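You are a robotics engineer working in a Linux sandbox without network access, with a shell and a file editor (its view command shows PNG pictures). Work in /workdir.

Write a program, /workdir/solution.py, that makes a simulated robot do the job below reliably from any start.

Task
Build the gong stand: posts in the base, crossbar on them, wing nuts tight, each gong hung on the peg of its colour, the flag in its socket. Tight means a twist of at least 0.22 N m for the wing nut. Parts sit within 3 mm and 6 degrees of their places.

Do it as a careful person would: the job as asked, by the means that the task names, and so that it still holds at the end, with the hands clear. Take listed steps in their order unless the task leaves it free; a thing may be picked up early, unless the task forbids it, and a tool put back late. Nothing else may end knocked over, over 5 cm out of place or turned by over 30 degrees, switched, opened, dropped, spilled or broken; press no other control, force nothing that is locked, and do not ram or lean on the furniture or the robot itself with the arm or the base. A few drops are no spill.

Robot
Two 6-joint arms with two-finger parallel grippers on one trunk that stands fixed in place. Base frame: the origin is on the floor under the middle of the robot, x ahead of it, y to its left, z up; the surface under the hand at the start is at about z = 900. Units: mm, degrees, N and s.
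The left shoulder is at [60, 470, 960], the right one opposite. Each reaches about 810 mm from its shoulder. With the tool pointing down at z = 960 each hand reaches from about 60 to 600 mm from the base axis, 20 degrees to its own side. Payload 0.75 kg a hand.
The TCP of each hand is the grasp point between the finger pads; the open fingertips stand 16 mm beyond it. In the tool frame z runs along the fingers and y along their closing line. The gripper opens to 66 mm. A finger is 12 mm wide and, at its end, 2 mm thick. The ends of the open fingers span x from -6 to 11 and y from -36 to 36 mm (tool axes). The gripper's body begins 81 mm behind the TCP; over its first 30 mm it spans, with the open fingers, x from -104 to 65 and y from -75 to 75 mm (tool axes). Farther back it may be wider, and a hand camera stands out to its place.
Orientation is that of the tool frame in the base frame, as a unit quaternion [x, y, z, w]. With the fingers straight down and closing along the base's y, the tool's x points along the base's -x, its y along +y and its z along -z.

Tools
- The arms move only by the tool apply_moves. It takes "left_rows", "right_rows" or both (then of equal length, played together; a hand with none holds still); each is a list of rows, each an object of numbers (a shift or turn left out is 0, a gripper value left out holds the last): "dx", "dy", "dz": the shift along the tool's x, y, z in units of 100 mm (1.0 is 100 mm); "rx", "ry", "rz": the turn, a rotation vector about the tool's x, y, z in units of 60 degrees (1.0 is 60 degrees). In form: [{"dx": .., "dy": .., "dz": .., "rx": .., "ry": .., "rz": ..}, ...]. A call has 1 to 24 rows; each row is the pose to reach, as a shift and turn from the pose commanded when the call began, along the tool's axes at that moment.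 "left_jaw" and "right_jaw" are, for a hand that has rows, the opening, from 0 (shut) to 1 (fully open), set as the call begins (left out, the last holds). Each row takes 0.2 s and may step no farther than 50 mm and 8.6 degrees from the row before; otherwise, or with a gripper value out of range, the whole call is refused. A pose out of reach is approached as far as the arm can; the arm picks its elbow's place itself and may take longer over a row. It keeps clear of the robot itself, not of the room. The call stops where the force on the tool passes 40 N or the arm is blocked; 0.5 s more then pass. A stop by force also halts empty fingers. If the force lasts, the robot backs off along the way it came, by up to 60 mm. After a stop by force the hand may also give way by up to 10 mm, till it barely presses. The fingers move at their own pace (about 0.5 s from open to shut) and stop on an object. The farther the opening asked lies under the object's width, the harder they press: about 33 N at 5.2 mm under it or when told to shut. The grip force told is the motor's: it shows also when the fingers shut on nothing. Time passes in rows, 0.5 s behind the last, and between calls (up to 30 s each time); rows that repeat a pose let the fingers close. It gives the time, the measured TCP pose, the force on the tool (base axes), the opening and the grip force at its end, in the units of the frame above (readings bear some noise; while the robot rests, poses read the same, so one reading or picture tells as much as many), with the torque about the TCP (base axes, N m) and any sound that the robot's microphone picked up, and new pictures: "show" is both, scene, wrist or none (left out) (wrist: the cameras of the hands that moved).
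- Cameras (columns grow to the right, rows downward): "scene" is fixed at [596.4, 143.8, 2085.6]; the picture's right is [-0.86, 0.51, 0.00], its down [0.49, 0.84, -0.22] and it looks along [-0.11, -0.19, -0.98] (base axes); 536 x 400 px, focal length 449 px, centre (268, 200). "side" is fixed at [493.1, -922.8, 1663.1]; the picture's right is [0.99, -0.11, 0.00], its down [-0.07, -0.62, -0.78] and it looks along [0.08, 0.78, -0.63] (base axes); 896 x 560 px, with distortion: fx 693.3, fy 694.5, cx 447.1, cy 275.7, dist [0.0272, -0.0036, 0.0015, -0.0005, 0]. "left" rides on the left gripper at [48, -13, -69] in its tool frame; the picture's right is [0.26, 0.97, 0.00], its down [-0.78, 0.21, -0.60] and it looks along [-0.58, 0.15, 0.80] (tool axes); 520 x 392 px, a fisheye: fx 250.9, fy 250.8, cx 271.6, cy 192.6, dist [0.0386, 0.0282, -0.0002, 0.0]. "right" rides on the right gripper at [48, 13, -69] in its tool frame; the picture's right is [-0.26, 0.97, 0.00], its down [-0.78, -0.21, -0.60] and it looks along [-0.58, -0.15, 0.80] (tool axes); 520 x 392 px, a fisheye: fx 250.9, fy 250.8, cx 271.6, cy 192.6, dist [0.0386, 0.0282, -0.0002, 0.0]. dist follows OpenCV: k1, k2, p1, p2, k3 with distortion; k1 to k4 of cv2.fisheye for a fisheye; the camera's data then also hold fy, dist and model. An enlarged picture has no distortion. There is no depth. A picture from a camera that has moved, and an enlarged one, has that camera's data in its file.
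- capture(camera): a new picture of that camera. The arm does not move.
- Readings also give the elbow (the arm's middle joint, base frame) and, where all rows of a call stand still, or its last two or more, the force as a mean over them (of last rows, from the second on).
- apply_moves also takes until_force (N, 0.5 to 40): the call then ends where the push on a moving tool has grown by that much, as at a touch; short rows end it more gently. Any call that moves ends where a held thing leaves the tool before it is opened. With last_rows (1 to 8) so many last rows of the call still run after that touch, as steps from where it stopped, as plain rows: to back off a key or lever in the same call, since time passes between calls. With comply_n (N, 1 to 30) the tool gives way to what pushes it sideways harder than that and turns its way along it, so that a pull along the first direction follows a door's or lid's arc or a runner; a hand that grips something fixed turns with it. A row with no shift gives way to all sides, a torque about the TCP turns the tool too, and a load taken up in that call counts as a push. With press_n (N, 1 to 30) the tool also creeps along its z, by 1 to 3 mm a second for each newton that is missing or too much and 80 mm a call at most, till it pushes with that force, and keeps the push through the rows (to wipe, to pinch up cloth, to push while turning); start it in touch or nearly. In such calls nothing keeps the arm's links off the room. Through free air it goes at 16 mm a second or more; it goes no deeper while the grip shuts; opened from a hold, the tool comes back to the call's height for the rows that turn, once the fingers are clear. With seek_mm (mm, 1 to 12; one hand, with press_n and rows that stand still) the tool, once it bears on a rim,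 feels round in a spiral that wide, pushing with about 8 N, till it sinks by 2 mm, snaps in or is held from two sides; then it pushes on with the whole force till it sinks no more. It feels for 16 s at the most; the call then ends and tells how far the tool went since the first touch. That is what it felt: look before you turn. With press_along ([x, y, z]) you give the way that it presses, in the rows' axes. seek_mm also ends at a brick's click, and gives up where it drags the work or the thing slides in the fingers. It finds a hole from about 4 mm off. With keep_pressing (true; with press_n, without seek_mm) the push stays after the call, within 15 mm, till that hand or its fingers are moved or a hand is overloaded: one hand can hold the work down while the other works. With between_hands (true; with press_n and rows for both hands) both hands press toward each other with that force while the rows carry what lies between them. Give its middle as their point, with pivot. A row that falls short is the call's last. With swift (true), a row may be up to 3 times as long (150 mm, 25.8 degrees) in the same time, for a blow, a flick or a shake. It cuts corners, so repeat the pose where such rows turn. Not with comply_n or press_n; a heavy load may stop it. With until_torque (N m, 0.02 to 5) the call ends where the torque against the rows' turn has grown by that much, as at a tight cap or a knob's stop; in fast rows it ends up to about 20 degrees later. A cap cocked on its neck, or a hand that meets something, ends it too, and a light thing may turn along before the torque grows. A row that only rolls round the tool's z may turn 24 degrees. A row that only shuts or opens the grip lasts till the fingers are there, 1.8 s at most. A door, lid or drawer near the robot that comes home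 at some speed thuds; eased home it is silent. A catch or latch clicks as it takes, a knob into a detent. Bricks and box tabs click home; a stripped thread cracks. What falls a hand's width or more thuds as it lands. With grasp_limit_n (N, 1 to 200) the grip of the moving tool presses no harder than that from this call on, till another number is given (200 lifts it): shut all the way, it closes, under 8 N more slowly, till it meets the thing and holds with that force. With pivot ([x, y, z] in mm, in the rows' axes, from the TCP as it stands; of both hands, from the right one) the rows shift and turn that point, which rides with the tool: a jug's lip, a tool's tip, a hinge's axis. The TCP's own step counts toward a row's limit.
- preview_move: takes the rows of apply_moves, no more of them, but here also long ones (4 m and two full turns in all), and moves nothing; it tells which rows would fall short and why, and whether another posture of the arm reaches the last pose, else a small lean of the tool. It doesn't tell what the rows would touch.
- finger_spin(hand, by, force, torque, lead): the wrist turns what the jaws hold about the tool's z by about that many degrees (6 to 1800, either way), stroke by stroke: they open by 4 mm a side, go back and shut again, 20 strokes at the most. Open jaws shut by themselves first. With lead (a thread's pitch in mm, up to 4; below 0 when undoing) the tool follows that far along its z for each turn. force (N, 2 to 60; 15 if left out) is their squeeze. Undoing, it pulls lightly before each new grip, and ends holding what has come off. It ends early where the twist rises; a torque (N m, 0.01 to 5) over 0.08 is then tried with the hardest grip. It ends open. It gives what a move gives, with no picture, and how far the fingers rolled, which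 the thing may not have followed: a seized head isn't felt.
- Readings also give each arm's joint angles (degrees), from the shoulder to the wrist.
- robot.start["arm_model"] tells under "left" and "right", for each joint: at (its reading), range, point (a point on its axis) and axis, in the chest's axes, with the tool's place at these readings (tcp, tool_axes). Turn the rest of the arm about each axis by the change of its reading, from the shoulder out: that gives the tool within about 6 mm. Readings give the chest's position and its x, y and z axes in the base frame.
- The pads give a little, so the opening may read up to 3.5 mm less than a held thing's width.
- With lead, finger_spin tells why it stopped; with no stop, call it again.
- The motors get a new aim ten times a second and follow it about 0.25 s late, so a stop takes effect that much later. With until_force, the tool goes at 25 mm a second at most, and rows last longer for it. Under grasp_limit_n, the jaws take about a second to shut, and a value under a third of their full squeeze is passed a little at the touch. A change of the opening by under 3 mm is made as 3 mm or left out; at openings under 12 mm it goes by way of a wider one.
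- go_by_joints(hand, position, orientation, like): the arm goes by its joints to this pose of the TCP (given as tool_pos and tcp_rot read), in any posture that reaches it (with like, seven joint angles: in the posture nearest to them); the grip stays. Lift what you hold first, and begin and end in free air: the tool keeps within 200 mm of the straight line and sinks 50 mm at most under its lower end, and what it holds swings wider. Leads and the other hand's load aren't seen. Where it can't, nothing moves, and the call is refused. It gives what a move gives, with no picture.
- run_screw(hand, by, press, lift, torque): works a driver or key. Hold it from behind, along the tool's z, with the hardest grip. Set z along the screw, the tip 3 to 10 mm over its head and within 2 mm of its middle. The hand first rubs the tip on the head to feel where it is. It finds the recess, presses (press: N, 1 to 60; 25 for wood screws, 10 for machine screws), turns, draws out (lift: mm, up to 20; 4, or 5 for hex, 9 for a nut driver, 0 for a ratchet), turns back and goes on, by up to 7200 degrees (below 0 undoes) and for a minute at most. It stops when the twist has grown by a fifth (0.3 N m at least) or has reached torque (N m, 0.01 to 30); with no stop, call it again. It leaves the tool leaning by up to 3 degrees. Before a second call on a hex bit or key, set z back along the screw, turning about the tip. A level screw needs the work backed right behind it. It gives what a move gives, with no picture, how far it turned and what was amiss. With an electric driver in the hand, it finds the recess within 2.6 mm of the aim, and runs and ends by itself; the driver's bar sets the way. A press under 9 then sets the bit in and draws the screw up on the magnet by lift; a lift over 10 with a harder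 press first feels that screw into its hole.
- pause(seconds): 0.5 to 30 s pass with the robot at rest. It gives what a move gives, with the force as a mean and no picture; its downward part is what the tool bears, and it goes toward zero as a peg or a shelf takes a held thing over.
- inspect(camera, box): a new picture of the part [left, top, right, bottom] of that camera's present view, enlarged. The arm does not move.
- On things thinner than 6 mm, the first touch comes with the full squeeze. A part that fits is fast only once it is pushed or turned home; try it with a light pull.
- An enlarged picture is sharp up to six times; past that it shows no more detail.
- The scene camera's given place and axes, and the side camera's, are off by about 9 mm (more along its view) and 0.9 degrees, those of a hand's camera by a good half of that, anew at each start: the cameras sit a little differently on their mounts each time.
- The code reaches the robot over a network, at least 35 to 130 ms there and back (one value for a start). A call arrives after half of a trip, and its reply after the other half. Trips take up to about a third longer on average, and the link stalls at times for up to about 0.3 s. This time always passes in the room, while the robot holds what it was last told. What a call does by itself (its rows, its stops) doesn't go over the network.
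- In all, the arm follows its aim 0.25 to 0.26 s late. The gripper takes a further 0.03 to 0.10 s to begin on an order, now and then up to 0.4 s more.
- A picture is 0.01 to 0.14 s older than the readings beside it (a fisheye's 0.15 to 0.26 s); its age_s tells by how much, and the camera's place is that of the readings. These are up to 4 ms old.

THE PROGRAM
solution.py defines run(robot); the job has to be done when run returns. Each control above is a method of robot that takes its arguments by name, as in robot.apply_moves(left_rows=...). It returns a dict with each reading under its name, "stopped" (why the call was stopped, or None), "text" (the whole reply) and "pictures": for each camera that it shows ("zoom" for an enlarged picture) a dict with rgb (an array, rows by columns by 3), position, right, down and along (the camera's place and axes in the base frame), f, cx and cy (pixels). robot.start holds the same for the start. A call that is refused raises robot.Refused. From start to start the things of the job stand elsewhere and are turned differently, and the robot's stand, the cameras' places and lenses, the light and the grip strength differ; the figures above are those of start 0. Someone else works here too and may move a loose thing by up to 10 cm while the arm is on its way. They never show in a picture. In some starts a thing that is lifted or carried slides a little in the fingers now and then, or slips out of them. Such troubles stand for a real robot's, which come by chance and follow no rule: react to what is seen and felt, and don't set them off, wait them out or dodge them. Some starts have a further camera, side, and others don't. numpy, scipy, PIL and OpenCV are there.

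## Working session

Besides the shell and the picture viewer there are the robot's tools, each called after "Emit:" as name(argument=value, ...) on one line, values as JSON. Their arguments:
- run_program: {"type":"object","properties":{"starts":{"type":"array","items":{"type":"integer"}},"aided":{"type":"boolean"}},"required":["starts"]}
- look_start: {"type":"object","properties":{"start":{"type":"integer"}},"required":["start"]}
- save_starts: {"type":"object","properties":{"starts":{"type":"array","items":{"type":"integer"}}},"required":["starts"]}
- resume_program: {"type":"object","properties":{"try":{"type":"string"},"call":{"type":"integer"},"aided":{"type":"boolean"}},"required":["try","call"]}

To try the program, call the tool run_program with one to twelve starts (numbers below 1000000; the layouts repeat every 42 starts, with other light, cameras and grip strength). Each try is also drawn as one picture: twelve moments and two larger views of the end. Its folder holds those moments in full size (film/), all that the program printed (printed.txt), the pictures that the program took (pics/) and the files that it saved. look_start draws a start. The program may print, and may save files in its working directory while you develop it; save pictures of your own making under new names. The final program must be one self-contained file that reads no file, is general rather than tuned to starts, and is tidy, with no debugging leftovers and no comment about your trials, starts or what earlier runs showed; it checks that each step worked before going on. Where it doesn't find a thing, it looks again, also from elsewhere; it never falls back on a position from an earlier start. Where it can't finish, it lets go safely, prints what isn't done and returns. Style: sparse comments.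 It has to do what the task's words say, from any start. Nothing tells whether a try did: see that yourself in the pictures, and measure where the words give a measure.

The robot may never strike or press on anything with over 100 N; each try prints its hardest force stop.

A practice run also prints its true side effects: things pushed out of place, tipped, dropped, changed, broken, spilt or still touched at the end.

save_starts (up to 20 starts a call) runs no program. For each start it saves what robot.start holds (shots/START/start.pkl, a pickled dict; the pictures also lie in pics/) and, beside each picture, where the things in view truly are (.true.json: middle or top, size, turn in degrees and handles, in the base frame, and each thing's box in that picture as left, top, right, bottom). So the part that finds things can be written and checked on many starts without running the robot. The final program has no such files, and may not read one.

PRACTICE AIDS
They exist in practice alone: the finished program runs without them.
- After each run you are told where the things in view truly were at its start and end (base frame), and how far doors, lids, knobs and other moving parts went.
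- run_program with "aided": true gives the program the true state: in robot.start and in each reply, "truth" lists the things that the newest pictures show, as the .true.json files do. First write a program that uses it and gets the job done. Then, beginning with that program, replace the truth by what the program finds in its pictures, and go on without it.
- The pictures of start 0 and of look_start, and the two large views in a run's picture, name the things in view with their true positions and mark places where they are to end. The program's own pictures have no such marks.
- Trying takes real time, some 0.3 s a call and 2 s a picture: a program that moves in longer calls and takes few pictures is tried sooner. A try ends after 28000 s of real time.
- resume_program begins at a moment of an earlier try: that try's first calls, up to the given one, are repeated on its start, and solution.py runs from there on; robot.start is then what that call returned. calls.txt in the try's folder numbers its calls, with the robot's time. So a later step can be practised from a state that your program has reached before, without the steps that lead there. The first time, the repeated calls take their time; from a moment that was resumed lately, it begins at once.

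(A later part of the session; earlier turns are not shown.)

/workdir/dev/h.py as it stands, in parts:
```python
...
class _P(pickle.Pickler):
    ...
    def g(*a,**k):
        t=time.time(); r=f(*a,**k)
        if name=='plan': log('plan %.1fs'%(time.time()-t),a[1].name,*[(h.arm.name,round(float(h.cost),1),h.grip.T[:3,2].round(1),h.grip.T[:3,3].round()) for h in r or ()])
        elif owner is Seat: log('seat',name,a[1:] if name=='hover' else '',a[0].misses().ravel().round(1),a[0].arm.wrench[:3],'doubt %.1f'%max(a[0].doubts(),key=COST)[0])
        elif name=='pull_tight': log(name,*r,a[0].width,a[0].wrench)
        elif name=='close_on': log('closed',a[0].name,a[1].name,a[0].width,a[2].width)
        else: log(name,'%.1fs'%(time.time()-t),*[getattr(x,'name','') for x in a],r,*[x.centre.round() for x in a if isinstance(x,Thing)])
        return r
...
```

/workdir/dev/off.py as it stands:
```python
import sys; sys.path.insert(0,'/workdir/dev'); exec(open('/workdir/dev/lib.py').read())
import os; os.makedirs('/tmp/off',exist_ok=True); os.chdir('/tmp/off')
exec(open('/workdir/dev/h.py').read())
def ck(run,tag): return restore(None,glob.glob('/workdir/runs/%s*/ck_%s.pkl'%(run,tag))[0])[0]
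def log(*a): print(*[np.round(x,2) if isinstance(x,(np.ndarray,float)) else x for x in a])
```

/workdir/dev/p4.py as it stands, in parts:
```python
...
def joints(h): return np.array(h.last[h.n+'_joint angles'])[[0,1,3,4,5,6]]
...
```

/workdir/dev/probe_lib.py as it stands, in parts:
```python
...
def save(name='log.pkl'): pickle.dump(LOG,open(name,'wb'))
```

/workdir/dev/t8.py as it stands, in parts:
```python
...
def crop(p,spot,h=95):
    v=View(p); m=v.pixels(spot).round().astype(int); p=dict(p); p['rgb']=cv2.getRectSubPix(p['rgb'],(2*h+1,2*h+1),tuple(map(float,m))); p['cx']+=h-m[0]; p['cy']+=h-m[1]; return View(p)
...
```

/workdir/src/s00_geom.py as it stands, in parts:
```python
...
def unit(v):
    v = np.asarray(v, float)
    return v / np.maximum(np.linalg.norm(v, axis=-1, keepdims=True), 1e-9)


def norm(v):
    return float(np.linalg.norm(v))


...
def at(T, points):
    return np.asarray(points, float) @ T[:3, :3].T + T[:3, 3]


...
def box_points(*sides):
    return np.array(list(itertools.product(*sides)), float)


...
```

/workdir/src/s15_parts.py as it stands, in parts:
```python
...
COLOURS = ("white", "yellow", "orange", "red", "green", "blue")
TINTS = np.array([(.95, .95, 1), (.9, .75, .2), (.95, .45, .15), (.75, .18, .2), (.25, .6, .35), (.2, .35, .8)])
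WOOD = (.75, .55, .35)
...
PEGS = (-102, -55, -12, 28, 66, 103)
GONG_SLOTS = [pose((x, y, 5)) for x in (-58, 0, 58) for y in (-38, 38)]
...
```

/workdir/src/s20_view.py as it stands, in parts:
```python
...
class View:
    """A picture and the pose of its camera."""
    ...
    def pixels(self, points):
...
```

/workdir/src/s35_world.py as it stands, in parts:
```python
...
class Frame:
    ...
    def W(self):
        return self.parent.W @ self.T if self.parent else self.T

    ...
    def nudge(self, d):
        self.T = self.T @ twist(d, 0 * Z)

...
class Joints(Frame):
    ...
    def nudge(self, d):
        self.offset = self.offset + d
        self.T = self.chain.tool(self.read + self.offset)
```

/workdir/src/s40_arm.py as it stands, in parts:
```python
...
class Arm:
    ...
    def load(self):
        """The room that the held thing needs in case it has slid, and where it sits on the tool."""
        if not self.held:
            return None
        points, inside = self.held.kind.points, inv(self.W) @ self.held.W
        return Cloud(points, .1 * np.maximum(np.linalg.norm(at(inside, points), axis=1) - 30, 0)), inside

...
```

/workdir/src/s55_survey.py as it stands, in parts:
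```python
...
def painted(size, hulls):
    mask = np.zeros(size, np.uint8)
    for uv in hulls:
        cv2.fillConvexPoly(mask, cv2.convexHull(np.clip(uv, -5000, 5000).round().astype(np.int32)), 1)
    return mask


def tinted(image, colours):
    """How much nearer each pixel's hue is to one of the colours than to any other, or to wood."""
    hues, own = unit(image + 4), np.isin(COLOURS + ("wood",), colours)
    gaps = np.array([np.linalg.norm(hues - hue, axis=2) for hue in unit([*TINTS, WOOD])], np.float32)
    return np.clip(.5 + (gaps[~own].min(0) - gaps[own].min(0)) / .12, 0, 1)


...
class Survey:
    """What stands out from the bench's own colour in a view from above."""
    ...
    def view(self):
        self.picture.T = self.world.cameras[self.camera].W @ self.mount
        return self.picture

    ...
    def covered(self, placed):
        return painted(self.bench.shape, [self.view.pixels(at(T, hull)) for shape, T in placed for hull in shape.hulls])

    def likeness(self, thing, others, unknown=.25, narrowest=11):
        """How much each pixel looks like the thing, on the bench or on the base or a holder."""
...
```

```bash
cd /workdir; sed -n '/^\[928 /,/^\[1109 /p' runs/038_start50/log.txt | grep -E "spots|HUNT|TROUBLE" | cut -c1-200; cat src/s55_survey.py
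```

```text
[943 1623/1949] spots scene orange gong [400. 286. 988.] [[400.0, 286.0, 928.0]]
[948 1638/1961] HUNT 0.23 4s [400. 286. 928.] [426. 307. 925.] [ 0.2 -0.7  0.7]
[950 1647/1969] spots left orange gong [400. 286. 988.] []
[952 1651/1973] spots left orange gong [400. 286. 988.] []
[954 1654/1977] spots left orange gong [400. 286. 988.] []
[956 1659/1982] spots left orange gong [400. 286. 988.] []
[958 1664/1987] spots left orange gong [400. 286. 988.] []
[960 1670/1993] spots right orange gong [400. 286. 988.] []
[962 1675/1999] spots right orange gong [400. 286. 988.] []
[964 1678/2004] spots right orange gong [400. 286. 988.] []
[966 1682/2009] spots right orange gong [400. 286. 988.] []
[969 1688/2018] TROUBLE Trouble the orange gong is nowhere to be seen locate<refind<attempt<attempt 
[991 1712/2055] spots scene orange gong [400. 286. 988.] [[400.0, 286.0, 928.0]]
[996 1727/2072] HUNT 0.22 6s [400. 286. 928.] [400. 313. 962.] [ 0.  -0.7  0.8]
[999 1739/2083] spots left orange gong [400. 286. 988.] []
[1001 1742/2088] spots left orange gong [400. 286. 988.] []
[1003 1746/2092] spots left orange gong [400. 286. 988.] []
[1005 1751/2098] spots left orange gong [400. 286. 988.] []
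[1007 1755/2103] spots left orange gong [400. 286. 988.] []
[1009 1761/2111] spots right orange gong [400. 286. 988.] []
[1011 1765/2116] spots right orange gong [400. 286. 988.] []
[1013 1770/2122] spots right orange gong [400. 286. 988.] []
[1015 1774/2127] spots right orange gong [400. 286. 988.] []
[1019 1785/2138] TROUBLE Trouble the orange gong is nowhere to be seen locate<refind<attempt<attempt 
[1040 1805/2166] spots scene orange gong [400. 286. 988.] [[400.0, 286.0, 928.0]]
[1044 1818/2178] HUNT 0.22 5s [400. 286. 928.] [424. 295. 926.] [1.  0.1 0.1]
[1046 1828/2188] spots left orange gong [400. 286. 988.] []
[1048 1832/2194] spots left orange gong [400. 286. 988.] []
[1050 1835/2199] spots left orange gong [400. 286. 988.] []
[1052 1839/2204] spots left orange gong [400. 286. 988.] []
[1054 1844/2209] spots left orange gong [400. 286. 988.] []
[1056 1850/2217] spots right orange gong [400. 286. 988.] []
[1058 1855/2222] spots right orange gong [400. 286. 988.] []
[1061 1863/2230] spots right orange gong [400. 286. 988.] []
[1063 1868/2236] spots right orange gong [400. 286. 988.] []
[1067 1879/2245] TROUBLE Trouble the orange gong is nowhere to be seen locate<refind<attempt<attempt 
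[1089 1897/2271] spots scene orange gong [400. 286. 988.] [[400.0, 286.0, 928.0]]
[1094 1912/2285] HUNT 0.38 4s [400. 286. 928.] [420. 287. 908.] [-0.6 -0.8  0.1]
[1096 1922/2293] spots left orange gong [400. 286. 988.] []
[1098 1925/2297] spots left orange gong [400. 286. 988.] [[477.0, 302.0, 911.0]]
[1103 1938/2314] HUNT 0.73 5s [477. 302. 911.] [461. 304. 912.] [-0.1 -1.  -0.3]
# ---------------------------------------------------------------- finding things from above

AREA = (150, 820), (-660, 600)


def top_view(world, camera):
    """The bench at a pixel to the millimetre, pieced together from enlarged pictures and turned to look straight down."""
    (x0, x1), (y0, y1) = AREA
    whole = world.picture(camera)
    x, y = np.meshgrid(np.arange(x0, x1), np.arange(y1, y0, -1))
    ground = np.dstack([x, y, np.full(x.shape, world.table)])
    uv = whole.pixels(ground)
    coarse, known = whole.sample(uv), whole.inside(uv, 0)
    total, weights = .01 * coarse, np.full(x.shape + (1,), .01, np.float32)
    size = np.array([whole.width, whole.height])
    tile = size * np.clip(whole.scale(ground.mean((0, 1))) * .85, 1 / 6, 1)
    low, high = uv[known].min(0), uv[known].max(0)
    corners = [np.linspace(a, max(a, b - t), int((b - a) / (.93 * t)) + 1) for a, b, t in zip(low, high, tile)]
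    for corner in itertools.product(*corners) if camera == "scene" else ():
        corner = np.minimum(corner, size - tile - 1)
        if ((uv > corner) & (uv < corner + tile)).all(-1)[:, 50:-70].sum() < 2000:
            continue
        reply = world.robot.inspect(camera=camera, box=np.r_[corner, corner + tile].round(1).tolist())
        view = View(reply["pictures"]["zoom"], whole.T)
        spot = view.pixels(ground)
        weight = np.clip(np.minimum(spot, (view.width, view.height) - spot - 1).min(-1), 0, 30)[..., None]
        fine, shown = view.sample(spot, view.rgb.astype(np.float32)), weight[..., 0] > 0
        total += weight * fine * np.median((coarse[shown] + 1) / (fine[shown] + 1), 0)
        weights += weight
    eye = whole.T[:3, 3]
    return View(dict(rgb=np.clip(total / weights, 1, 255) * known[..., None], f=eye[2] - world.table, position=eye,
                     cx=eye[0] - x0 + .5, cy=y1 - eye[1] + .5, right=X, down=-Y, along=-Z))


def disc(width):
    return cv2.getStructuringElement(cv2.MORPH_ELLIPSE, (width, width))


def painted(size, hulls):
    mask = np.zeros(size, np.uint8)
    for uv in hulls:
        cv2.fillConvexPoly(mask, cv2.convexHull(np.clip(uv, -5000, 5000).round().astype(np.int32)), 1)
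    return mask


def tinted(image, colours):
    """How much nearer each pixel's hue is to one of the colours than to any other, or to wood."""
    hues, own = unit(image + 4), np.isin(COLOURS + ("wood",), colours)
    gaps = np.array([np.linalg.norm(hues - hue, axis=2) for hue in unit([*TINTS, WOOD])], np.float32)
    return np.clip(.5 + (gaps[~own].min(0) - gaps[own].min(0)) / .12, 0, 1)


def strips(mask, step=8):
    """Rectangles (left, right, top, bottom) that cover a mask, closely on its left side."""
    found = []
    for top in range(0, len(mask), step):
        ends = np.flatnonzero(np.diff(np.r_[0, mask[top:top + step].any(0), 0]))
        for left, right in ends.reshape(-1, 2):
            rows = top + np.flatnonzero(mask[top:top + step, left:right].any(1))
            old = next((r for r in found if r[3] == rows[0] and abs(r[4] - left) < 3 and abs(r[1] - right) < 40), None)
            if old:
                old[:4] = min(old[0], left), max(old[1], right), old[2], rows[-1] + 1
            else:
                found.append([left, right, rows[0], rows[-1] + 1, left])
    return [r[:4] for r in found]


class Survey:
    """What stands out from the bench's own colour in a view from above."""

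    def __init__(self, world, camera="scene"):
        self.world, self.camera, self.picture = world, camera, top_view(world, camera)
        self.mount, self.screens = inv(world.cameras[camera].W) @ self.picture.T, world.screens(camera)
        image = self.picture.image + 1
        steep = np.linalg.norm([cv2.Sobel(np.log(image + 20), cv2.CV_32F, *d, scale=1 / 8) for d in ((1, 0), (0, 1))],
                               axis=0).max(2)
        grey = image.mean(2)
        plain = (cv2.blur(steep, (7, 7)) < .008) & (grey > .75 * np.percentile(grey[grey > 1.5], 90))
        v, u = np.indices(grey.shape, np.float32) / 500
        terms = np.dstack([u ** i * v ** j for i in range(3) for j in range(3 - i)])
        ratio = image / np.median(image[plain], 0)
        for slack in (.15, .1, .06):
            bare = plain & (np.abs(ratio - 1).max(2) < slack)
            few = bare[::5, ::5]
            ratio = image / np.maximum(terms @ np.linalg.lstsq(terms[::5, ::5][few], image[::5, ::5][few], None)[0], 30)
        self.ratio, self.steep, level = ratio, steep, ratio.mean(2)
        bare = cv2.morphologyEx(bare.astype(np.uint8), cv2.MORPH_OPEN, np.ones((21, 21)))
        self.bench = painted(grey.shape, [np.argwhere(bare)[:, ::-1]]) if bare.any() else bare
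        self.paints = {"odd": self.oddness(ratio), "dark": (.65 - ratio.max(2)) / .15,
                       "wood": (ratio[..., 0] - ratio[..., 2]) / level / .2 - 1}
        self.fresh = self.change(world.first) if world.first and camera == "scene" else 1

    def change(self, earlier):
        """Counts in full what has changed since an earlier survey, and the rest in part."""
        ahead = self.view.T[:3, 3] + 1000 * self.view.rays()
        old = earlier.view.sample(earlier.view.pixels(ahead), earlier.ratio.astype(np.float32))
        step = np.abs(cv2.blur(np.log((self.ratio + .2) / (old + .2)), (5, 5))).max(2)
        return np.clip(cv2.morphologyEx(step, cv2.MORPH_CLOSE, disc(11)) / .12, .35, 1)

    def oddness(self, ratio):
        level = ratio.mean(2)
        return np.max([np.abs(level - 1) / .2 - .9, np.ptp(ratio, axis=2) / level / .07 - .7, self.steep / .03 - .5], 0)

    @property
    def view(self):
        self.picture.T = self.world.cameras[self.camera].W @ self.mount
        return self.picture

    def ground(self, uv, height=0.0):
        """The spot on the bench under what a pixel shows at that height."""
        view, table = self.view, self.world.table
        eye, ray = view.T[:3, 3], view.T[:3, :3] @ np.r_[(uv - view.centre) / view.focal, 1]
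        return np.r_[(eye + ray * (table + height - eye[2]) / ray[2])[:2], table]

    def covered(self, placed):
        return painted(self.bench.shape, [self.view.pixels(at(T, hull)) for shape, T in placed for hull in shape.hulls])

    def likeness(self, thing, others, unknown=.25, narrowest=11):
        """How much each pixel looks like the thing, on the bench or on the base or a holder."""
        world = self.world
        like = np.where(cv2.dilate(self.covered(others), disc(5)) >= self.bench, unknown, self.paints[thing.kind.paint])
        for low in (world.base, world.gong_holder, world.post_holder) if thing.kind.grips else ():
            plate, *raised = (self.view.pixels(at(low.W, hull)) for hull in low.kind.shape.hulls)
            above = painted(like.shape, raised) | self.covered([row for row in others if row[0] is not low.kind.shape])
            top = cv2.erode(painted(like.shape, [plate]), disc(9)) > cv2.dilate(above, disc(5))
            if low.found and top.any():
                odd = self.oddness(self.ratio / np.median(self.ratio[top], 0)).astype(np.float32) - .5
                like[top] = np.minimum(cv2.morphologyEx(odd, cv2.MORPH_OPEN, disc(narrowest)), .8)[top]
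        return (np.clip(like, 0, 1) * self.fresh).astype(np.float32)

    def clues(self, thing, last, tried):
        """Where something new of the thing's colour and shape shows, and where it fell; the likeliest first."""
        world, kind = self.world, thing.kind
        like = self.likeness(thing, self.screens, 0, 3) ** 2 * tinted(100 * self.ratio, kind.colours)
        like = cv2.morphologyEx(like, cv2.MORPH_OPEN, np.ones((3, 3)))
        mass = cv2.GaussianBlur(like, (0, 0), 4) + cv2.GaussianBlur(like, (0, 0), 12)
        worth = np.minimum(mass, .7) + cv2.dilate(cv2.morphologyEx(like, cv2.MORPH_OPEN, disc(13)), disc(17))
        spots = [(-.2, world.landing(last + 10 * Z, np.r_[last[:2], world.table], 12))]
        blobs, pixels = cv2.connectedComponents(np.uint8(mass > .2))[1], np.indices(like.shape)[::-1]
        for v, u in np.argwhere((mass >= cv2.dilate(mass, disc(int(kind.size) | 1))) & (mass > .2)):
            blob = (blobs == blobs[v, u]) & (np.hypot(pixels[0] - u, pixels[1] - v) < .7 * kind.size)
            uv = np.average(pixels[:, blob], 1, like[blob] ** 2 + 1e-6)
            spot = world.landing(self.ground(uv, 170) + 170 * Z, self.ground(uv), 12)
            spots.append((norm((spot - last)[:2]) / 800 + .3 * world.cluttered(spot) - worth[v, u] / 2, spot))
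        clues = []
        for rank, spot in sorted(spots, key=COST):
            if len(clues) < 8 and rank < .2 and self.view.inside(self.view.pixels(spot), 10) and all(
                    norm(spot - old) > 22 for old in tried + [clue.spot for _, clue in clues]):
                clue = Clue(self.view, kind, spot, self.screens)
                clues.append((rank - clue.promise(), clue))
        return [clue for _, clue in sorted(clues, key=COST)]

    def patches(self, thing, others, last):
        """Spots where the thing's silhouette matches, the likeliest first, each with the resting poses that do so."""
        kind = thing.kind
        cell, step = int(np.clip(kind.size / 60, 2, 4)), int(np.clip(900 / kind.size, 3, 15))
        like = cv2.resize(self.likeness(thing, others), None, fx=1 / cell, fy=1 / cell, interpolation=cv2.INTER_AREA)
        poses, half = [pose(R=rot(Z, a)) @ rest for rest in kind.rests for a in range(0, 360, step)], kind.size / 2 + 16
        scores = []
        for T in poses:
            body = painted(2 * [2 * int(half / cell) + 1],
                           [at(T, hull)[:, :2] * (1, -1) / cell + int(half / cell) for hull in kind.shape.hulls])
            rim = cv2.dilate(body, disc(2 * (13 // cell) + 1)) - cv2.dilate(body, disc(2 * (4 // cell) + 1))
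            score = cv2.filter2D(like, -1, body / body.sum() - rim / rim.sum(), borderType=cv2.BORDER_REPLICATE)
            scores.append(score.astype(np.float16))
        scores = np.array(scores)
        best, found = scores.max(0).astype(np.float32), []
        for v, u in np.argwhere((best >= cv2.dilate(best, disc(19))) & (best > max(.2, .4 * best.max()))):
            near = scores[:, max(v - 2, 0):v + 3, max(u - 2, 0):u + 3].reshape(len(poses), -1).max(1)
            spot = self.ground((np.array([u, v]) + .5) * cell - .5, 6)
            rank = best[v, u] - .15 * self.world.cluttered(spot) - (0 if last is None else norm((spot - last)[:2]) / 1500)
            found.append((-rank, [(near[k], shifted(poses[k], spot)) for k in np.argsort(-near)[:int(3000 / kind.size) + 10]]))
        return [rows for _, rows in sorted(found, key=COST)[:int(1000 / kind.size) + 1]], step

    def guesses(self, thing, body, others, last):
        """Poses of the thing with the quality of their edges' fit, the best first."""
        (patches, step), kind, found = self.patches(thing, others, last), thing.kind, []
        shifts = box_points(*2 * [range(-10, 11, 2)], [0], [0], [0], [-step / 3, 0, step / 3])
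        props = self.world.props()
        for rows in patches:
            if found and max(map(COST, found)) > .55:
                break
            eye, spot = self.view.T[:3, 3], at(rows[0][1], kind.centre)
            around = spot + box_points(*2 * [np.linspace(-.5, .5, 9) * (kind.size + 30)], [0])
            marked, screens = [], [(shape, T) for shape, T in others if shape.hides(at(inv(T), eye), at(inv(T), around), 5).any()]
            for score, W in rows:
                pivot = at(W, kind.centre)
                if kind.grips:
                    raised = [shifted(W, up * (eye - pivot) / (eye - pivot)[2]) for up in (0, 8, 16, 24)]
                    W = raised[np.argmax(kind.cloud.gaps(raised, props) > -3.5)]
                line = Outline(self.view, [(shape, W @ T) for shape, T in body], screens, pivot)
                if line.weight.sum() > 14:
                    marks = line.scores(shifts, 2)
                    marked.append((-marks.max() - score / 3, twist(shifts[marks.argmax()], pivot) @ W))
            distinct = []
            for _, W in sorted(marked, key=COST):
                if len(distinct) < 3 and all(np.abs(untwist(W @ inv(V), V[:3, 3])).max() > 12 for V in distinct):
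                    distinct.append(W)
            for W in distinct:
                pivot, tilt = at(W, kind.centre), 6 if kind.grips else 1
                fit = Fit(self.view, [(shape, W @ T) for shape, T in body], np.diag([3, 3, 6, tilt, tilt, 4]) ** 2, pivot, screens)
                W = twist(fit.d, pivot) @ W
                found.append((fit.quality - 1.5 / max(fit.support, 1) + min(kind.cloud.gaps(W, props)[0] + 2, 0) / 10, W))
        return sorted(found, key=COST, reverse=True)

    def find(self, thing, last=None):
        """Looks for a thing with all that rides on it, and believes it where a closer picture agrees."""
        world, before = self.world, thing.W
        riders = [other for other in world.things if other.found and other.rides_on(thing) and other is not thing]
        body = [(other.kind.shape, inv(before) @ other.W) for other in [thing] + riders]
        for other in [thing] + riders:
            other.found = False
        guesses = self.guesses(thing, body, world.screens(self.camera), last)
        for rider in riders:
            rider.found = True
        twins = [other for other in world.things if other.found and other.kind is thing.kind]
        for quality, W in guesses[:4]:
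            centre, tilt = at(W, thing.kind.centre), 10 if thing.kind.grips else 1
            if quality < .3 or any(norm(centre - twin.centre) < 14 for twin in twins):
                continue
            if not thing.kind.grips and W[:3, 0] @ before[:3, 0] < 0:
                W = W @ pose(R=rot(Z, 180))
            thing.put(W, (2, 2, 6, tilt, tilt, 2), world.cameras[self.camera], pose(centre))
            thing.attach(None)
            world.lay(thing)
            if world.look(self.camera, [thing], slacks=[(1, 1)])[0]:
                thing.found = True
                return True
        thing.T, thing.parent = before, None
        return False

    def match_colours(self, patches):
        """The colour of each of six patches, given as solids, no colour twice."""
        seen = [self.ratio[painted(self.bench.shape, [self.view.pixels(points)]) > 0] for points in patches]
        hues = unit(TINTS)
        misses = [np.percentile(np.linalg.norm(unit(pixels)[:, None] - hues, axis=2), 20, axis=0) for pixels in seen]
        return [COLOURS[k] for k in linear_sum_assignment(np.square(misses))[1]]

    def outline(self):
        rim = cv2.convexHull(cv2.findNonZero(self.bench))[:, 0]
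        return half_spaces(np.array([self.ground(uv)[:2] for uv in rim]))

    def clutter(self):
        """Boxes round all else on the bench, in storeys that stay within its silhouette; what is broad may be tall."""
        world, view = self.world, self.view
        own, bench = cv2.dilate(self.covered(world.screens(self.camera)), disc(25)), cv2.erode(self.bench, disc(9))
        odd = ((self.paints["odd"] > .6) & (own == 0) & (bench > 0)).astype(np.uint8)
        odd = cv2.morphologyEx(cv2.morphologyEx(odd, cv2.MORPH_CLOSE, disc(9)), cv2.MORPH_OPEN, disc(5))
        broad, maybe = cv2.dilate(cv2.morphologyEx(odd, cv2.MORPH_OPEN, disc(91)), disc(9)), odd | own | 1 - bench
        boxes, floors = [], (0, 25, 62, 110, 170)
        for low, high in zip(floors, floors[1:]):
            zoom = view.focal[0] / (view.focal[0] - low)
            lift = np.c_[zoom * np.eye(2), (1 - zoom) * view.centre]
            odd = odd & cv2.warpAffine(maybe, lift, odd.shape[::-1], flags=cv2.WARP_INVERSE_MAP, borderValue=1)
            for left, right, top, bottom in strips(odd if high < 100 else cv2.dilate(odd & broad, disc(int(high / 9)))):
                a, b = self.ground((left, bottom)), self.ground((right, top))
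                boxes.append(box((a[0], b[0]), (a[1], b[1]), (world.table, world.table + high)))
        return boxes
```

```bash
cd /workdir/runs/038_start50; python3 - <<'EOF'
from PIL import Image
import glob
fs=['top0943.jpg','top0950.jpg','top0952.jpg','top0954.jpg','top1096.jpg','top1098.jpg']
out=Image.new('RGB',(1200,800))
for i,f in enumerate(fs):
    im=Image.open(f).crop((130,150,430,450)).resize((400,400)); out.paste(im,(400*(i%3),400*(i//3)))
out.save('/workdir/pics/m.png')
EOF
```

```text
(no output)
```

View /workdir/pics/m.png

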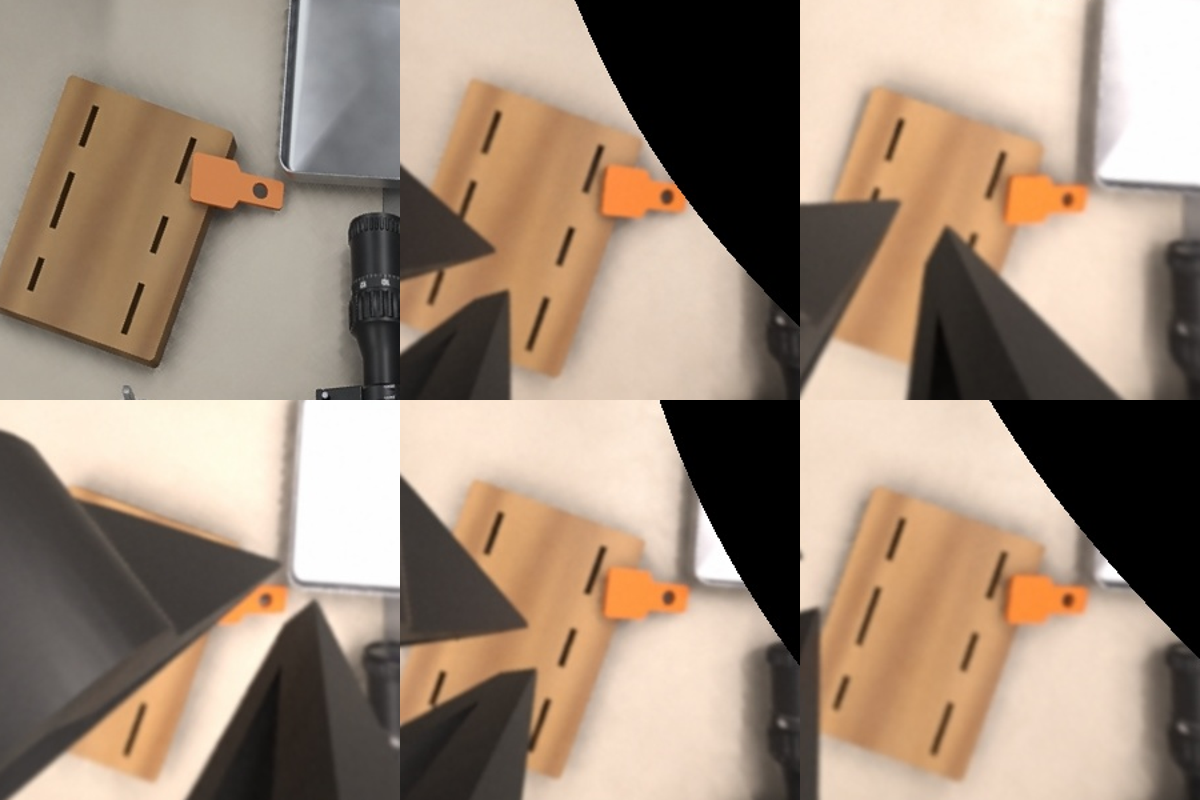

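```bash
cd /workdir/dev; grep CHECKPOINT ../runs/038_start50/log.txt | tail -4; cat > /tmp/a3.py <<'EOF'
from off import *
w=ck('038_start50','12'); g=w.gongs['orange']; g.found=False
for a in w.arms:
    a.joints.read=np.array([25.0*a.side,-14,96,0,95,0]); a.joints.nudge(0)
p=pickle.load(open('/workdir/runs/038_start50/top0943.pkl','rb'))
globals()['top_view']=None
import off; off.top_view=lambda w,c:View(p)
s=Survey(w)
like=s.likeness(g,s.screens,0,3); t=tinted(100*s.ratio,g.kind.colours)
print('ratio',s.ratio[290,300],s.ratio[290,325], 'holder',s.ratio[330,240]); print(unit(TINTS),unit(WOOD),COLOURS, unit(100*s.ratio[290,300]+4))
ims=[like,t,s.bench*1.0,s.fresh,np.clip(s.paints['odd'],0,1),s.covered(s.screens)*1.0]
ims=[cv2.resize((255*np.float32(i[150:450,130:430])).astype(np.uint8),(400,400)) for i in ims]
cv2.imwrite('/workdir/pics/m.png',np.vstack([np.hstack(ims[:3]),np.hstack(ims[3:])]))
EOF
PYTHONPATH=.:$PYTHONPATH python3 /tmp/a3.py; grep -n "TINTS\|WOOD" ../src/*.py; cat ../src/s57_hunt.py
```

```text
[806 1408/1663] CHECKPOINT 10 call 806 rss 455
[842 1470/1740] CHECKPOINT 11 call 842 rss 455
[901 1574/1884] CHECKPOINT 12 call 901 rss 455
[1173 2086/2482] CHECKPOINT 13 call 1173 rss 487
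ratio [1.17 0.78 0.51] [0.47 0.43 0.42] holder [0.89 0.74 0.58]
[[0.57 0.57 0.6 ]
 [0.76 0.63 0.17]
 [0.89 0.42 0.14]
 [0.94 0.23 0.25]
 [0.34 0.81 0.47]
 [0.22 0.39 0.89]] [0.75 0.55 0.35] ('white', 'yellow', 'orange', 'red', 'green', 'blue') [0.78 0.52 0.35]
../src/s15_parts.py:4:TINTS = np.array([(.95, .95, 1), (.9, .75, .2), (.95, .45, .15), (.75, .18, .2), (.25, .6, .35), (.2, .35, .8)])
../src/s15_parts.py:5:WOOD = (.75, .55, .35)
../src/s55_survey.py:49:    gaps = np.array([np.linalg.norm(hues - hue, axis=2) for hue in unit([*TINTS, WOOD])], np.float32)
../src/s55_survey.py:235:        hues = unit(TINTS)
# ---------------------------------------------------------------- finding a thing that has fallen any way up

SIGHTS = unit(RNG.normal(size=(400, 3)))


@functools.lru_cache(None)
def outlines(kind, count=48):
    """For each line of sight, evenly spread edge samples (point from the centre, tangent) and the outline's length."""
    samples, lengths = [], []
    for way in SIGHTS:
        eye = kind.centre + 300 * way
        rows = kind.shape.seen_from(eye)
        rows = rows[~kind.shape.hides(eye, rows[:, :3])]
        run = np.cumsum(rows[:, 6] * np.linalg.norm(np.cross(rows[:, 3:6], way), axis=1))
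        samples.append(rows[np.searchsorted(run, (np.arange(count) + .5) / count * run[-1]), :6] - np.r_[kind.centre, 0 * Z])
        lengths.append(run[-1])
    return np.array(samples), np.array(lengths)


def ways_up(kind, count):
    """Turns of a thing: those in which it can rest on the level, and so many at random."""
    resting = [R @ T[:3, :3] for T in kind.rests for R in turns(2, np.arange(0, 360, 4))]
    return np.r_[resting, Rotation.from_quat(RNG.normal(size=(count, 4))).as_matrix()]


class Clue:
    """The edges in a picture that may be those of a kind of thing near a spot."""

    RANGE = 26

    def __init__(self, view, kind, spot, screens):
        self.whole, self.kind, self.spot, self.screens = view.part(spot, kind.size / 2 + 40), kind, spot, screens
        self.view = view = copy.copy(self.whole.shrunk(max(round(view.scale(spot)), 1)))
        view.maps, eye = {}, view.T[:3, 3]
        known = np.zeros((view.height, view.width), np.uint8)
        known[tuple(Outline(view, screens, [], spot).uv.round().astype(int).T[::-1])] = 1
        weight = (.3 + .7 * cv2.dilate(tinted(view.image, kind.colours), disc(5))) * (1 - .6 * cv2.dilate(known, disc(5)))
        view.maps[0] = (view.edge_maps(0) * weight).astype(np.uint8)
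        near = eye + view.rays() * (norm(spot - eye) - 30)
        self.hidden = np.any([shape.hides(at(inv(T), eye), at(inv(T), near.reshape(-1, 3)))
                              for shape, T in screens], 0).reshape(known.shape)

    def scores(self, turned, slack):
        """How well the thing's edges match for each turn of it and each shift in the picture."""
        view, (samples, lengths), pad = self.view, outlines(self.kind), 2 * self.RANGE + 1
        evidence = np.where(self.hidden, 0, view.edge_maps(slack)[16:].astype(np.int16) - 80)
        evidence = np.pad(evidence, ((0, 0), (pad, pad), (pad, pad)))
        windows = np.lib.stride_tricks.sliding_window_view(evidence, (pad, pad), (1, 2))[..., ::2, ::2]
        k = ((view.T[:3, 3] - self.spot) @ turned @ SIGHTS.T).argmax(1)
        points, tangents = (samples[k, :, part] @ turned.swapaxes(1, 2) for part in (slice(3), slice(3, 6)))
        uv = view.pixels(self.spot + points)
        run = view.pixels(self.spot + points + tangents) - uv
        way = np.round(np.arctan2(run[..., 0], -run[..., 1]) * 8 / np.pi).astype(int) % 8
        u, v = np.clip(uv.round().astype(int) + self.RANGE + 1, 0, np.subtract(windows.shape[2:0:-1], 1)).T
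        return sum(windows[row] for row in zip(way.T, v, u)) * np.sqrt(lengths[k], dtype=np.float32)[:, None, None]

    def promise(self):
        """How well the thing fits this picture alone, from 0 to 1."""
        best = self.scores(ways_up(self.kind, 1200), 2)[:, 8:-8, 8:-8].max()
        return best / (48 * 175 * np.sqrt(outlines(self.kind)[1].mean()))

    def cells(self, shifts):
        moved = (self.view.pixels(self.spot + shifts) - self.view.pixels(self.spot) + self.RANGE) / 2
        return tuple(np.clip(moved.round().astype(int), 0, self.RANGE).T[::-1])


def likely_poses(clues):
    """Poses, out of all ways up, in which a thing's edges match in all the pictures at once."""
    kind, spot = clues[0].kind, clues[0].spot
    shifts = box_points(*2 * [np.arange(-24, 25, 2)], np.arange(-14, 21, 2))
    turned = ways_up(kind, 7000)
    for slack, kept in ((3, 40), (2, 8)):
        scores = [clue.scores(turned, slack) for clue in clues]
        order = np.argsort(-sum(s.max((1, 2)) for s in scores))[:400]
        total = sum(s[order][(slice(None), *clue.cells(shifts))] for s, clue in zip(scores, clues))
        best = []
        for i in np.argsort(-total.max(1)):
            W = pose(spot + shifts[total[i].argmax()], turned[order[i]]) @ pose(-kind.centre)
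            body = at(W, kind.points[::5])
            if len(best) < kept and all(kind.apart(body, V) > 3 for V in best):
                best.append(W)
        jitter = Rotation.from_rotvec(RNG.normal(size=(len(best), 50, 3)).reshape(-1, 3) * 7 / kind.size).as_matrix()
        turned = jitter @ np.repeat(np.array(best)[:, :3, :3], 50, 0)
    return best


def agreement(clues, W):
    """Fits a pose to each picture in turn; gives how well it then matches them all, and the pose."""
    kind, info, fits = clues[0].kind, np.diag(np.repeat((2.5, 6), 3) ** -2), []
    for clue in 2 * clues:
        pivot = at(W, kind.centre)
        fit = Fit(clue.whole, [(kind.shape, W)], np.linalg.inv(info) + np.eye(6), pivot, clue.screens)
        rows = fit.measurement(clue.whole)[0]
        W, info = twist(fit.d, pivot) @ W, info + rows.T @ rows
        fits.append(fit)
    support, sought = np.sum([(f.support, f.support / max(f.quality, .01)) for f in fits[len(clues):]], 0)
    return support / (sought + 15), W


def best_pose(clues, table):
    """The pose that fits best, also tried end for end and upside down, and how well it does."""
    def rated(W):
        quality, W = agreement(clues, W)
        return quality + min(at(W, kind.points)[:, 2].min() - table + 3, 0) / 30, W

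    kind = clues[0].kind
    best, body = max(map(rated, likely_poses(clues)), key=COST), kind.boxes[0][0]
    return max(best, *(rated(best[1] @ body @ pose(R=rot(axis, 180)) @ inv(body)) for axis in (X, Y, Z)), key=COST)
```

```bash
cd /workdir/dev; cat > /tmp/a4.py <<'EOF'
from off import *
import off
ds=sorted(glob.glob('/workdir/runs/*/ck_0.pkl'))[-20:]
print(len(ds))
for d in ds:
    d=os.path.dirname(d)
    try: w=ck(os.path.basename(d),'0')
    except Exception as e: print(d,type(e)); continue
    s=w.first
    m=painted(s.bench.shape,[s.view.pixels(at(w.gong_holder.W,box_points((-80,80),(-15,15),[16])))])>0
    o=[d[-11:],'wood',unit(np.median(s.ratio[m],0)).round(2)]
    for c in ('yellow','orange','red'):
        px=s.ratio[painted(s.bench.shape,[s.view.pixels(at(w.bar.W,box_points((w.pegs[c]-3,w.pegs[c]+3),(-17,-12),(12,13))))])>0]
        o+=[c[0],unit(np.median(px,0)).round(2),'%.1f'%np.median(tinted(100*px[None],(c,)))]
    print(*o)
EOF
PYTHONPATH=.:$PYTHONPATH python3 /tmp/a4.py
```

```text
20Traceback (most recent call last):
  File "/tmp/a4.py", line 9, in <module>
    s=w.first
      ^^^^^^^
AttributeError: 'World' object has no attribute 'first'
```

```bash
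cd /workdir/dev; sed -i 's/^    s=w.first/    s=getattr(w,"first",None)\n    if not s: continue/' /tmp/a4.py; PYTHONPATH=.:$PYTHONPATH python3 /tmp/a4.py; ls ../runs | cut -c1-3 | sort -u | tail -8 | tr '\n' ' '
```

```text
20
038_start42 wood [0.71 0.56 0.43] y [0.73 0.66 0.19] 1.0 o [0.85 0.47 0.24] 0.5 r [0.89 0.31 0.34] 1.0
038_start49 wood [0.72 0.56 0.42] y [0.72 0.66 0.21] 1.0 o [0.84 0.49 0.25] 0.2 r [0.88 0.32 0.34] 1.0
038_start50 wood [0.71 0.56 0.42] y [0.71 0.66 0.24] 0.9 o [0.83 0.49 0.26] 0.0 r [0.87 0.34 0.36] 0.7
038_start51 wood [0.71 0.56 0.43] y [0.72 0.66 0.21] 1.0 o [0.84 0.49 0.25] 0.2 r [0.88 0.33 0.35] 1.0
038_start67 wood [0.71 0.56 0.43] y [0.71 0.67 0.22] 1.0 o [0.83 0.49 0.26] 0.0 r [0.88 0.33 0.35] 0.9
038_start70 wood [0.71 0.56 0.43] y [0.73 0.65 0.2 ] 1.0 o [0.84 0.47 0.25] 0.3 r [0.88 0.32 0.35] 1.0
038_start71 wood [0.71 0.56 0.43] y [0.73 0.66 0.2 ] 1.0 o [0.85 0.47 0.24] 0.5 r [0.89 0.31 0.33] 1.0
038_start85 wood [0.71 0.56 0.43] y [0.72 0.66 0.22] 1.0 o [0.83 0.49 0.26] 0.0 r [0.87 0.33 0.36] 0.8
031 032 033 034 035 036 037 038 
```

```bash
cd /workdir/dev; cat > /tmp/a3.py <<'EOF'
from off import *
import off
w=ck('038_start50','12'); g=w.gongs['orange']; g.found=False
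for a in w.arms:
    a.joints.read=np.array([25.0*a.side,-14,96,0,95,0]); a.joints.nudge(0)
rows=[]
for n in (950,952,1096):
    p=pickle.load(open('/workdir/runs/038_start50/top%04d.pkl'%n,'rb'))
    off.top_view=lambda w,c:View(p)
    first,w.first=w.first,None
    s=Survey(w); w.first=first
    like=s.likeness(g,s.screens,0,3); t=tinted(100*s.ratio,g.kind.colours)
    print('ratio',unit(100*s.ratio[295,300]+4), 'holder',unit(s.ratio[330,240]))
    ims=[like,t,s.bench*1.0,np.clip(s.paints['odd'],0,1)]
    rows.append(np.hstack([cv2.resize((255*np.float32(i[150:450,130:430])).astype(np.uint8),(280,280)) for i in ims]))
cv2.imwrite('/workdir/pics/m.png',np.vstack(rows))
s=w.first
for c in COLOURS:
    print(c,unit(np.median(s.ratio[painted(s.bench.shape,[s.view.pixels(at(ck('038_start50','0').bar.W,box_points((w.pegs[c]-3,w.pegs[c]+3),(-17,-12),(12,13))))])>0],0)))
EOF
PYTHONPATH=.:$PYTHONPATH python3 /tmp/a3.py
```

```text
ratio [0.82 0.51 0.27] holder [0.7  0.57 0.43]
ratio [0.8  0.54 0.26] holder [0.59 0.58 0.57]
ratio [0.8  0.54 0.28] holder [0.7  0.57 0.43]
white [0.55 0.57 0.61]
yellow [0.71 0.66 0.25]
orange [0.83 0.49 0.27]
red [0.87 0.34 0.37]
green [0.39 0.78 0.49]
blue [0.28 0.46 0.84]
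```

```bash
cd /workdir/dev; cat > /tmp/a5.py <<'EOF'
from off import *
import off
OLD=TINTS.copy(); NEW=np.array([(.56,.57,.6),(.72,.66,.21),(.83,.49,.25),(.88,.32,.35),(.38,.79,.49),(.27,.45,.85)])
P=np.array(list(itertools.permutations(range(6))))
for d in sorted(glob.glob('/workdir/runs/03*/ck_0.pkl')):
    d=os.path.dirname(d)
    try: w=ck(os.path.basename(d),'0'); s=w.first
    except Exception as e: continue
    o=[d[-11:]]
    for patches in ([at(w.gong_holder.W@T,box_points((-9,9),(-2,2),(15,55))) for T in GONG_SLOTS],[at(w.bar.W,box_points((x-4,x+4),(-18,-11),(10,13))) for x in PEGS]):
        seen=[s.ratio[painted(s.bench.shape,[s.view.pixels(p)])>0] for p in patches]
        for hues in (unit(OLD),unit(NEW)):
            m=np.square([np.percentile(np.linalg.norm(unit(px)[:,None]-hues,axis=2),20,axis=0) for px in seen])
            c=m[np.arange(6),P].sum(1); i=np.argsort(c)
            o.append('%s %.3f/%.3f'%(''.join(COLOURS[k][0] for k in P[i[0]]),c[i[0]],c[i[1]]))
    print(*o)
EOF
PYTHONPATH=.:$PYTHONPATH python3 /tmp/a5.py; ls ../runs/037_start66 | grep -c . ; ls ../runs/037_start66 | grep -v jpg | head -8
```

```text
038_start42 rowgby 0.054/0.123 rowgby 0.005/0.061 wyorgb 0.023/0.119 wyorgb 0.001/0.077
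038_start49 rowgby 0.045/0.121 rowgby 0.008/0.067 wyorgb 0.039/0.134 wyorgb 0.000/0.077
038_start50 rowgby 0.025/0.110 rowgby 0.017/0.085 wyorgb 0.043/0.135 wyorgb 0.001/0.077
038_start51 rowgby 0.035/0.114 rowgby 0.010/0.077 wyorgb 0.039/0.132 wyorgb 0.000/0.076
038_start67 rowgby 0.028/0.112 rowgby 0.012/0.083 wyorgb 0.042/0.136 wyorgb 0.001/0.079
038_start70 rowgby 0.030/0.106 rowgby 0.008/0.079 wyorgb 0.034/0.126 wyorgb 0.001/0.075
038_start71 rowgby 0.074/0.138 rowgby 0.006/0.059 wyorgb 0.021/0.118 wyorgb 0.001/0.077
038_start85 rowgby 0.047/0.123 rowgby 0.008/0.071 wyorgb 0.043/0.137 wyorgb 0.001/0.076
486
calls.txt
film.png
fits.pkl
h0969.pkl
log.txt
moves.txt
printed.txt
solution.py
```

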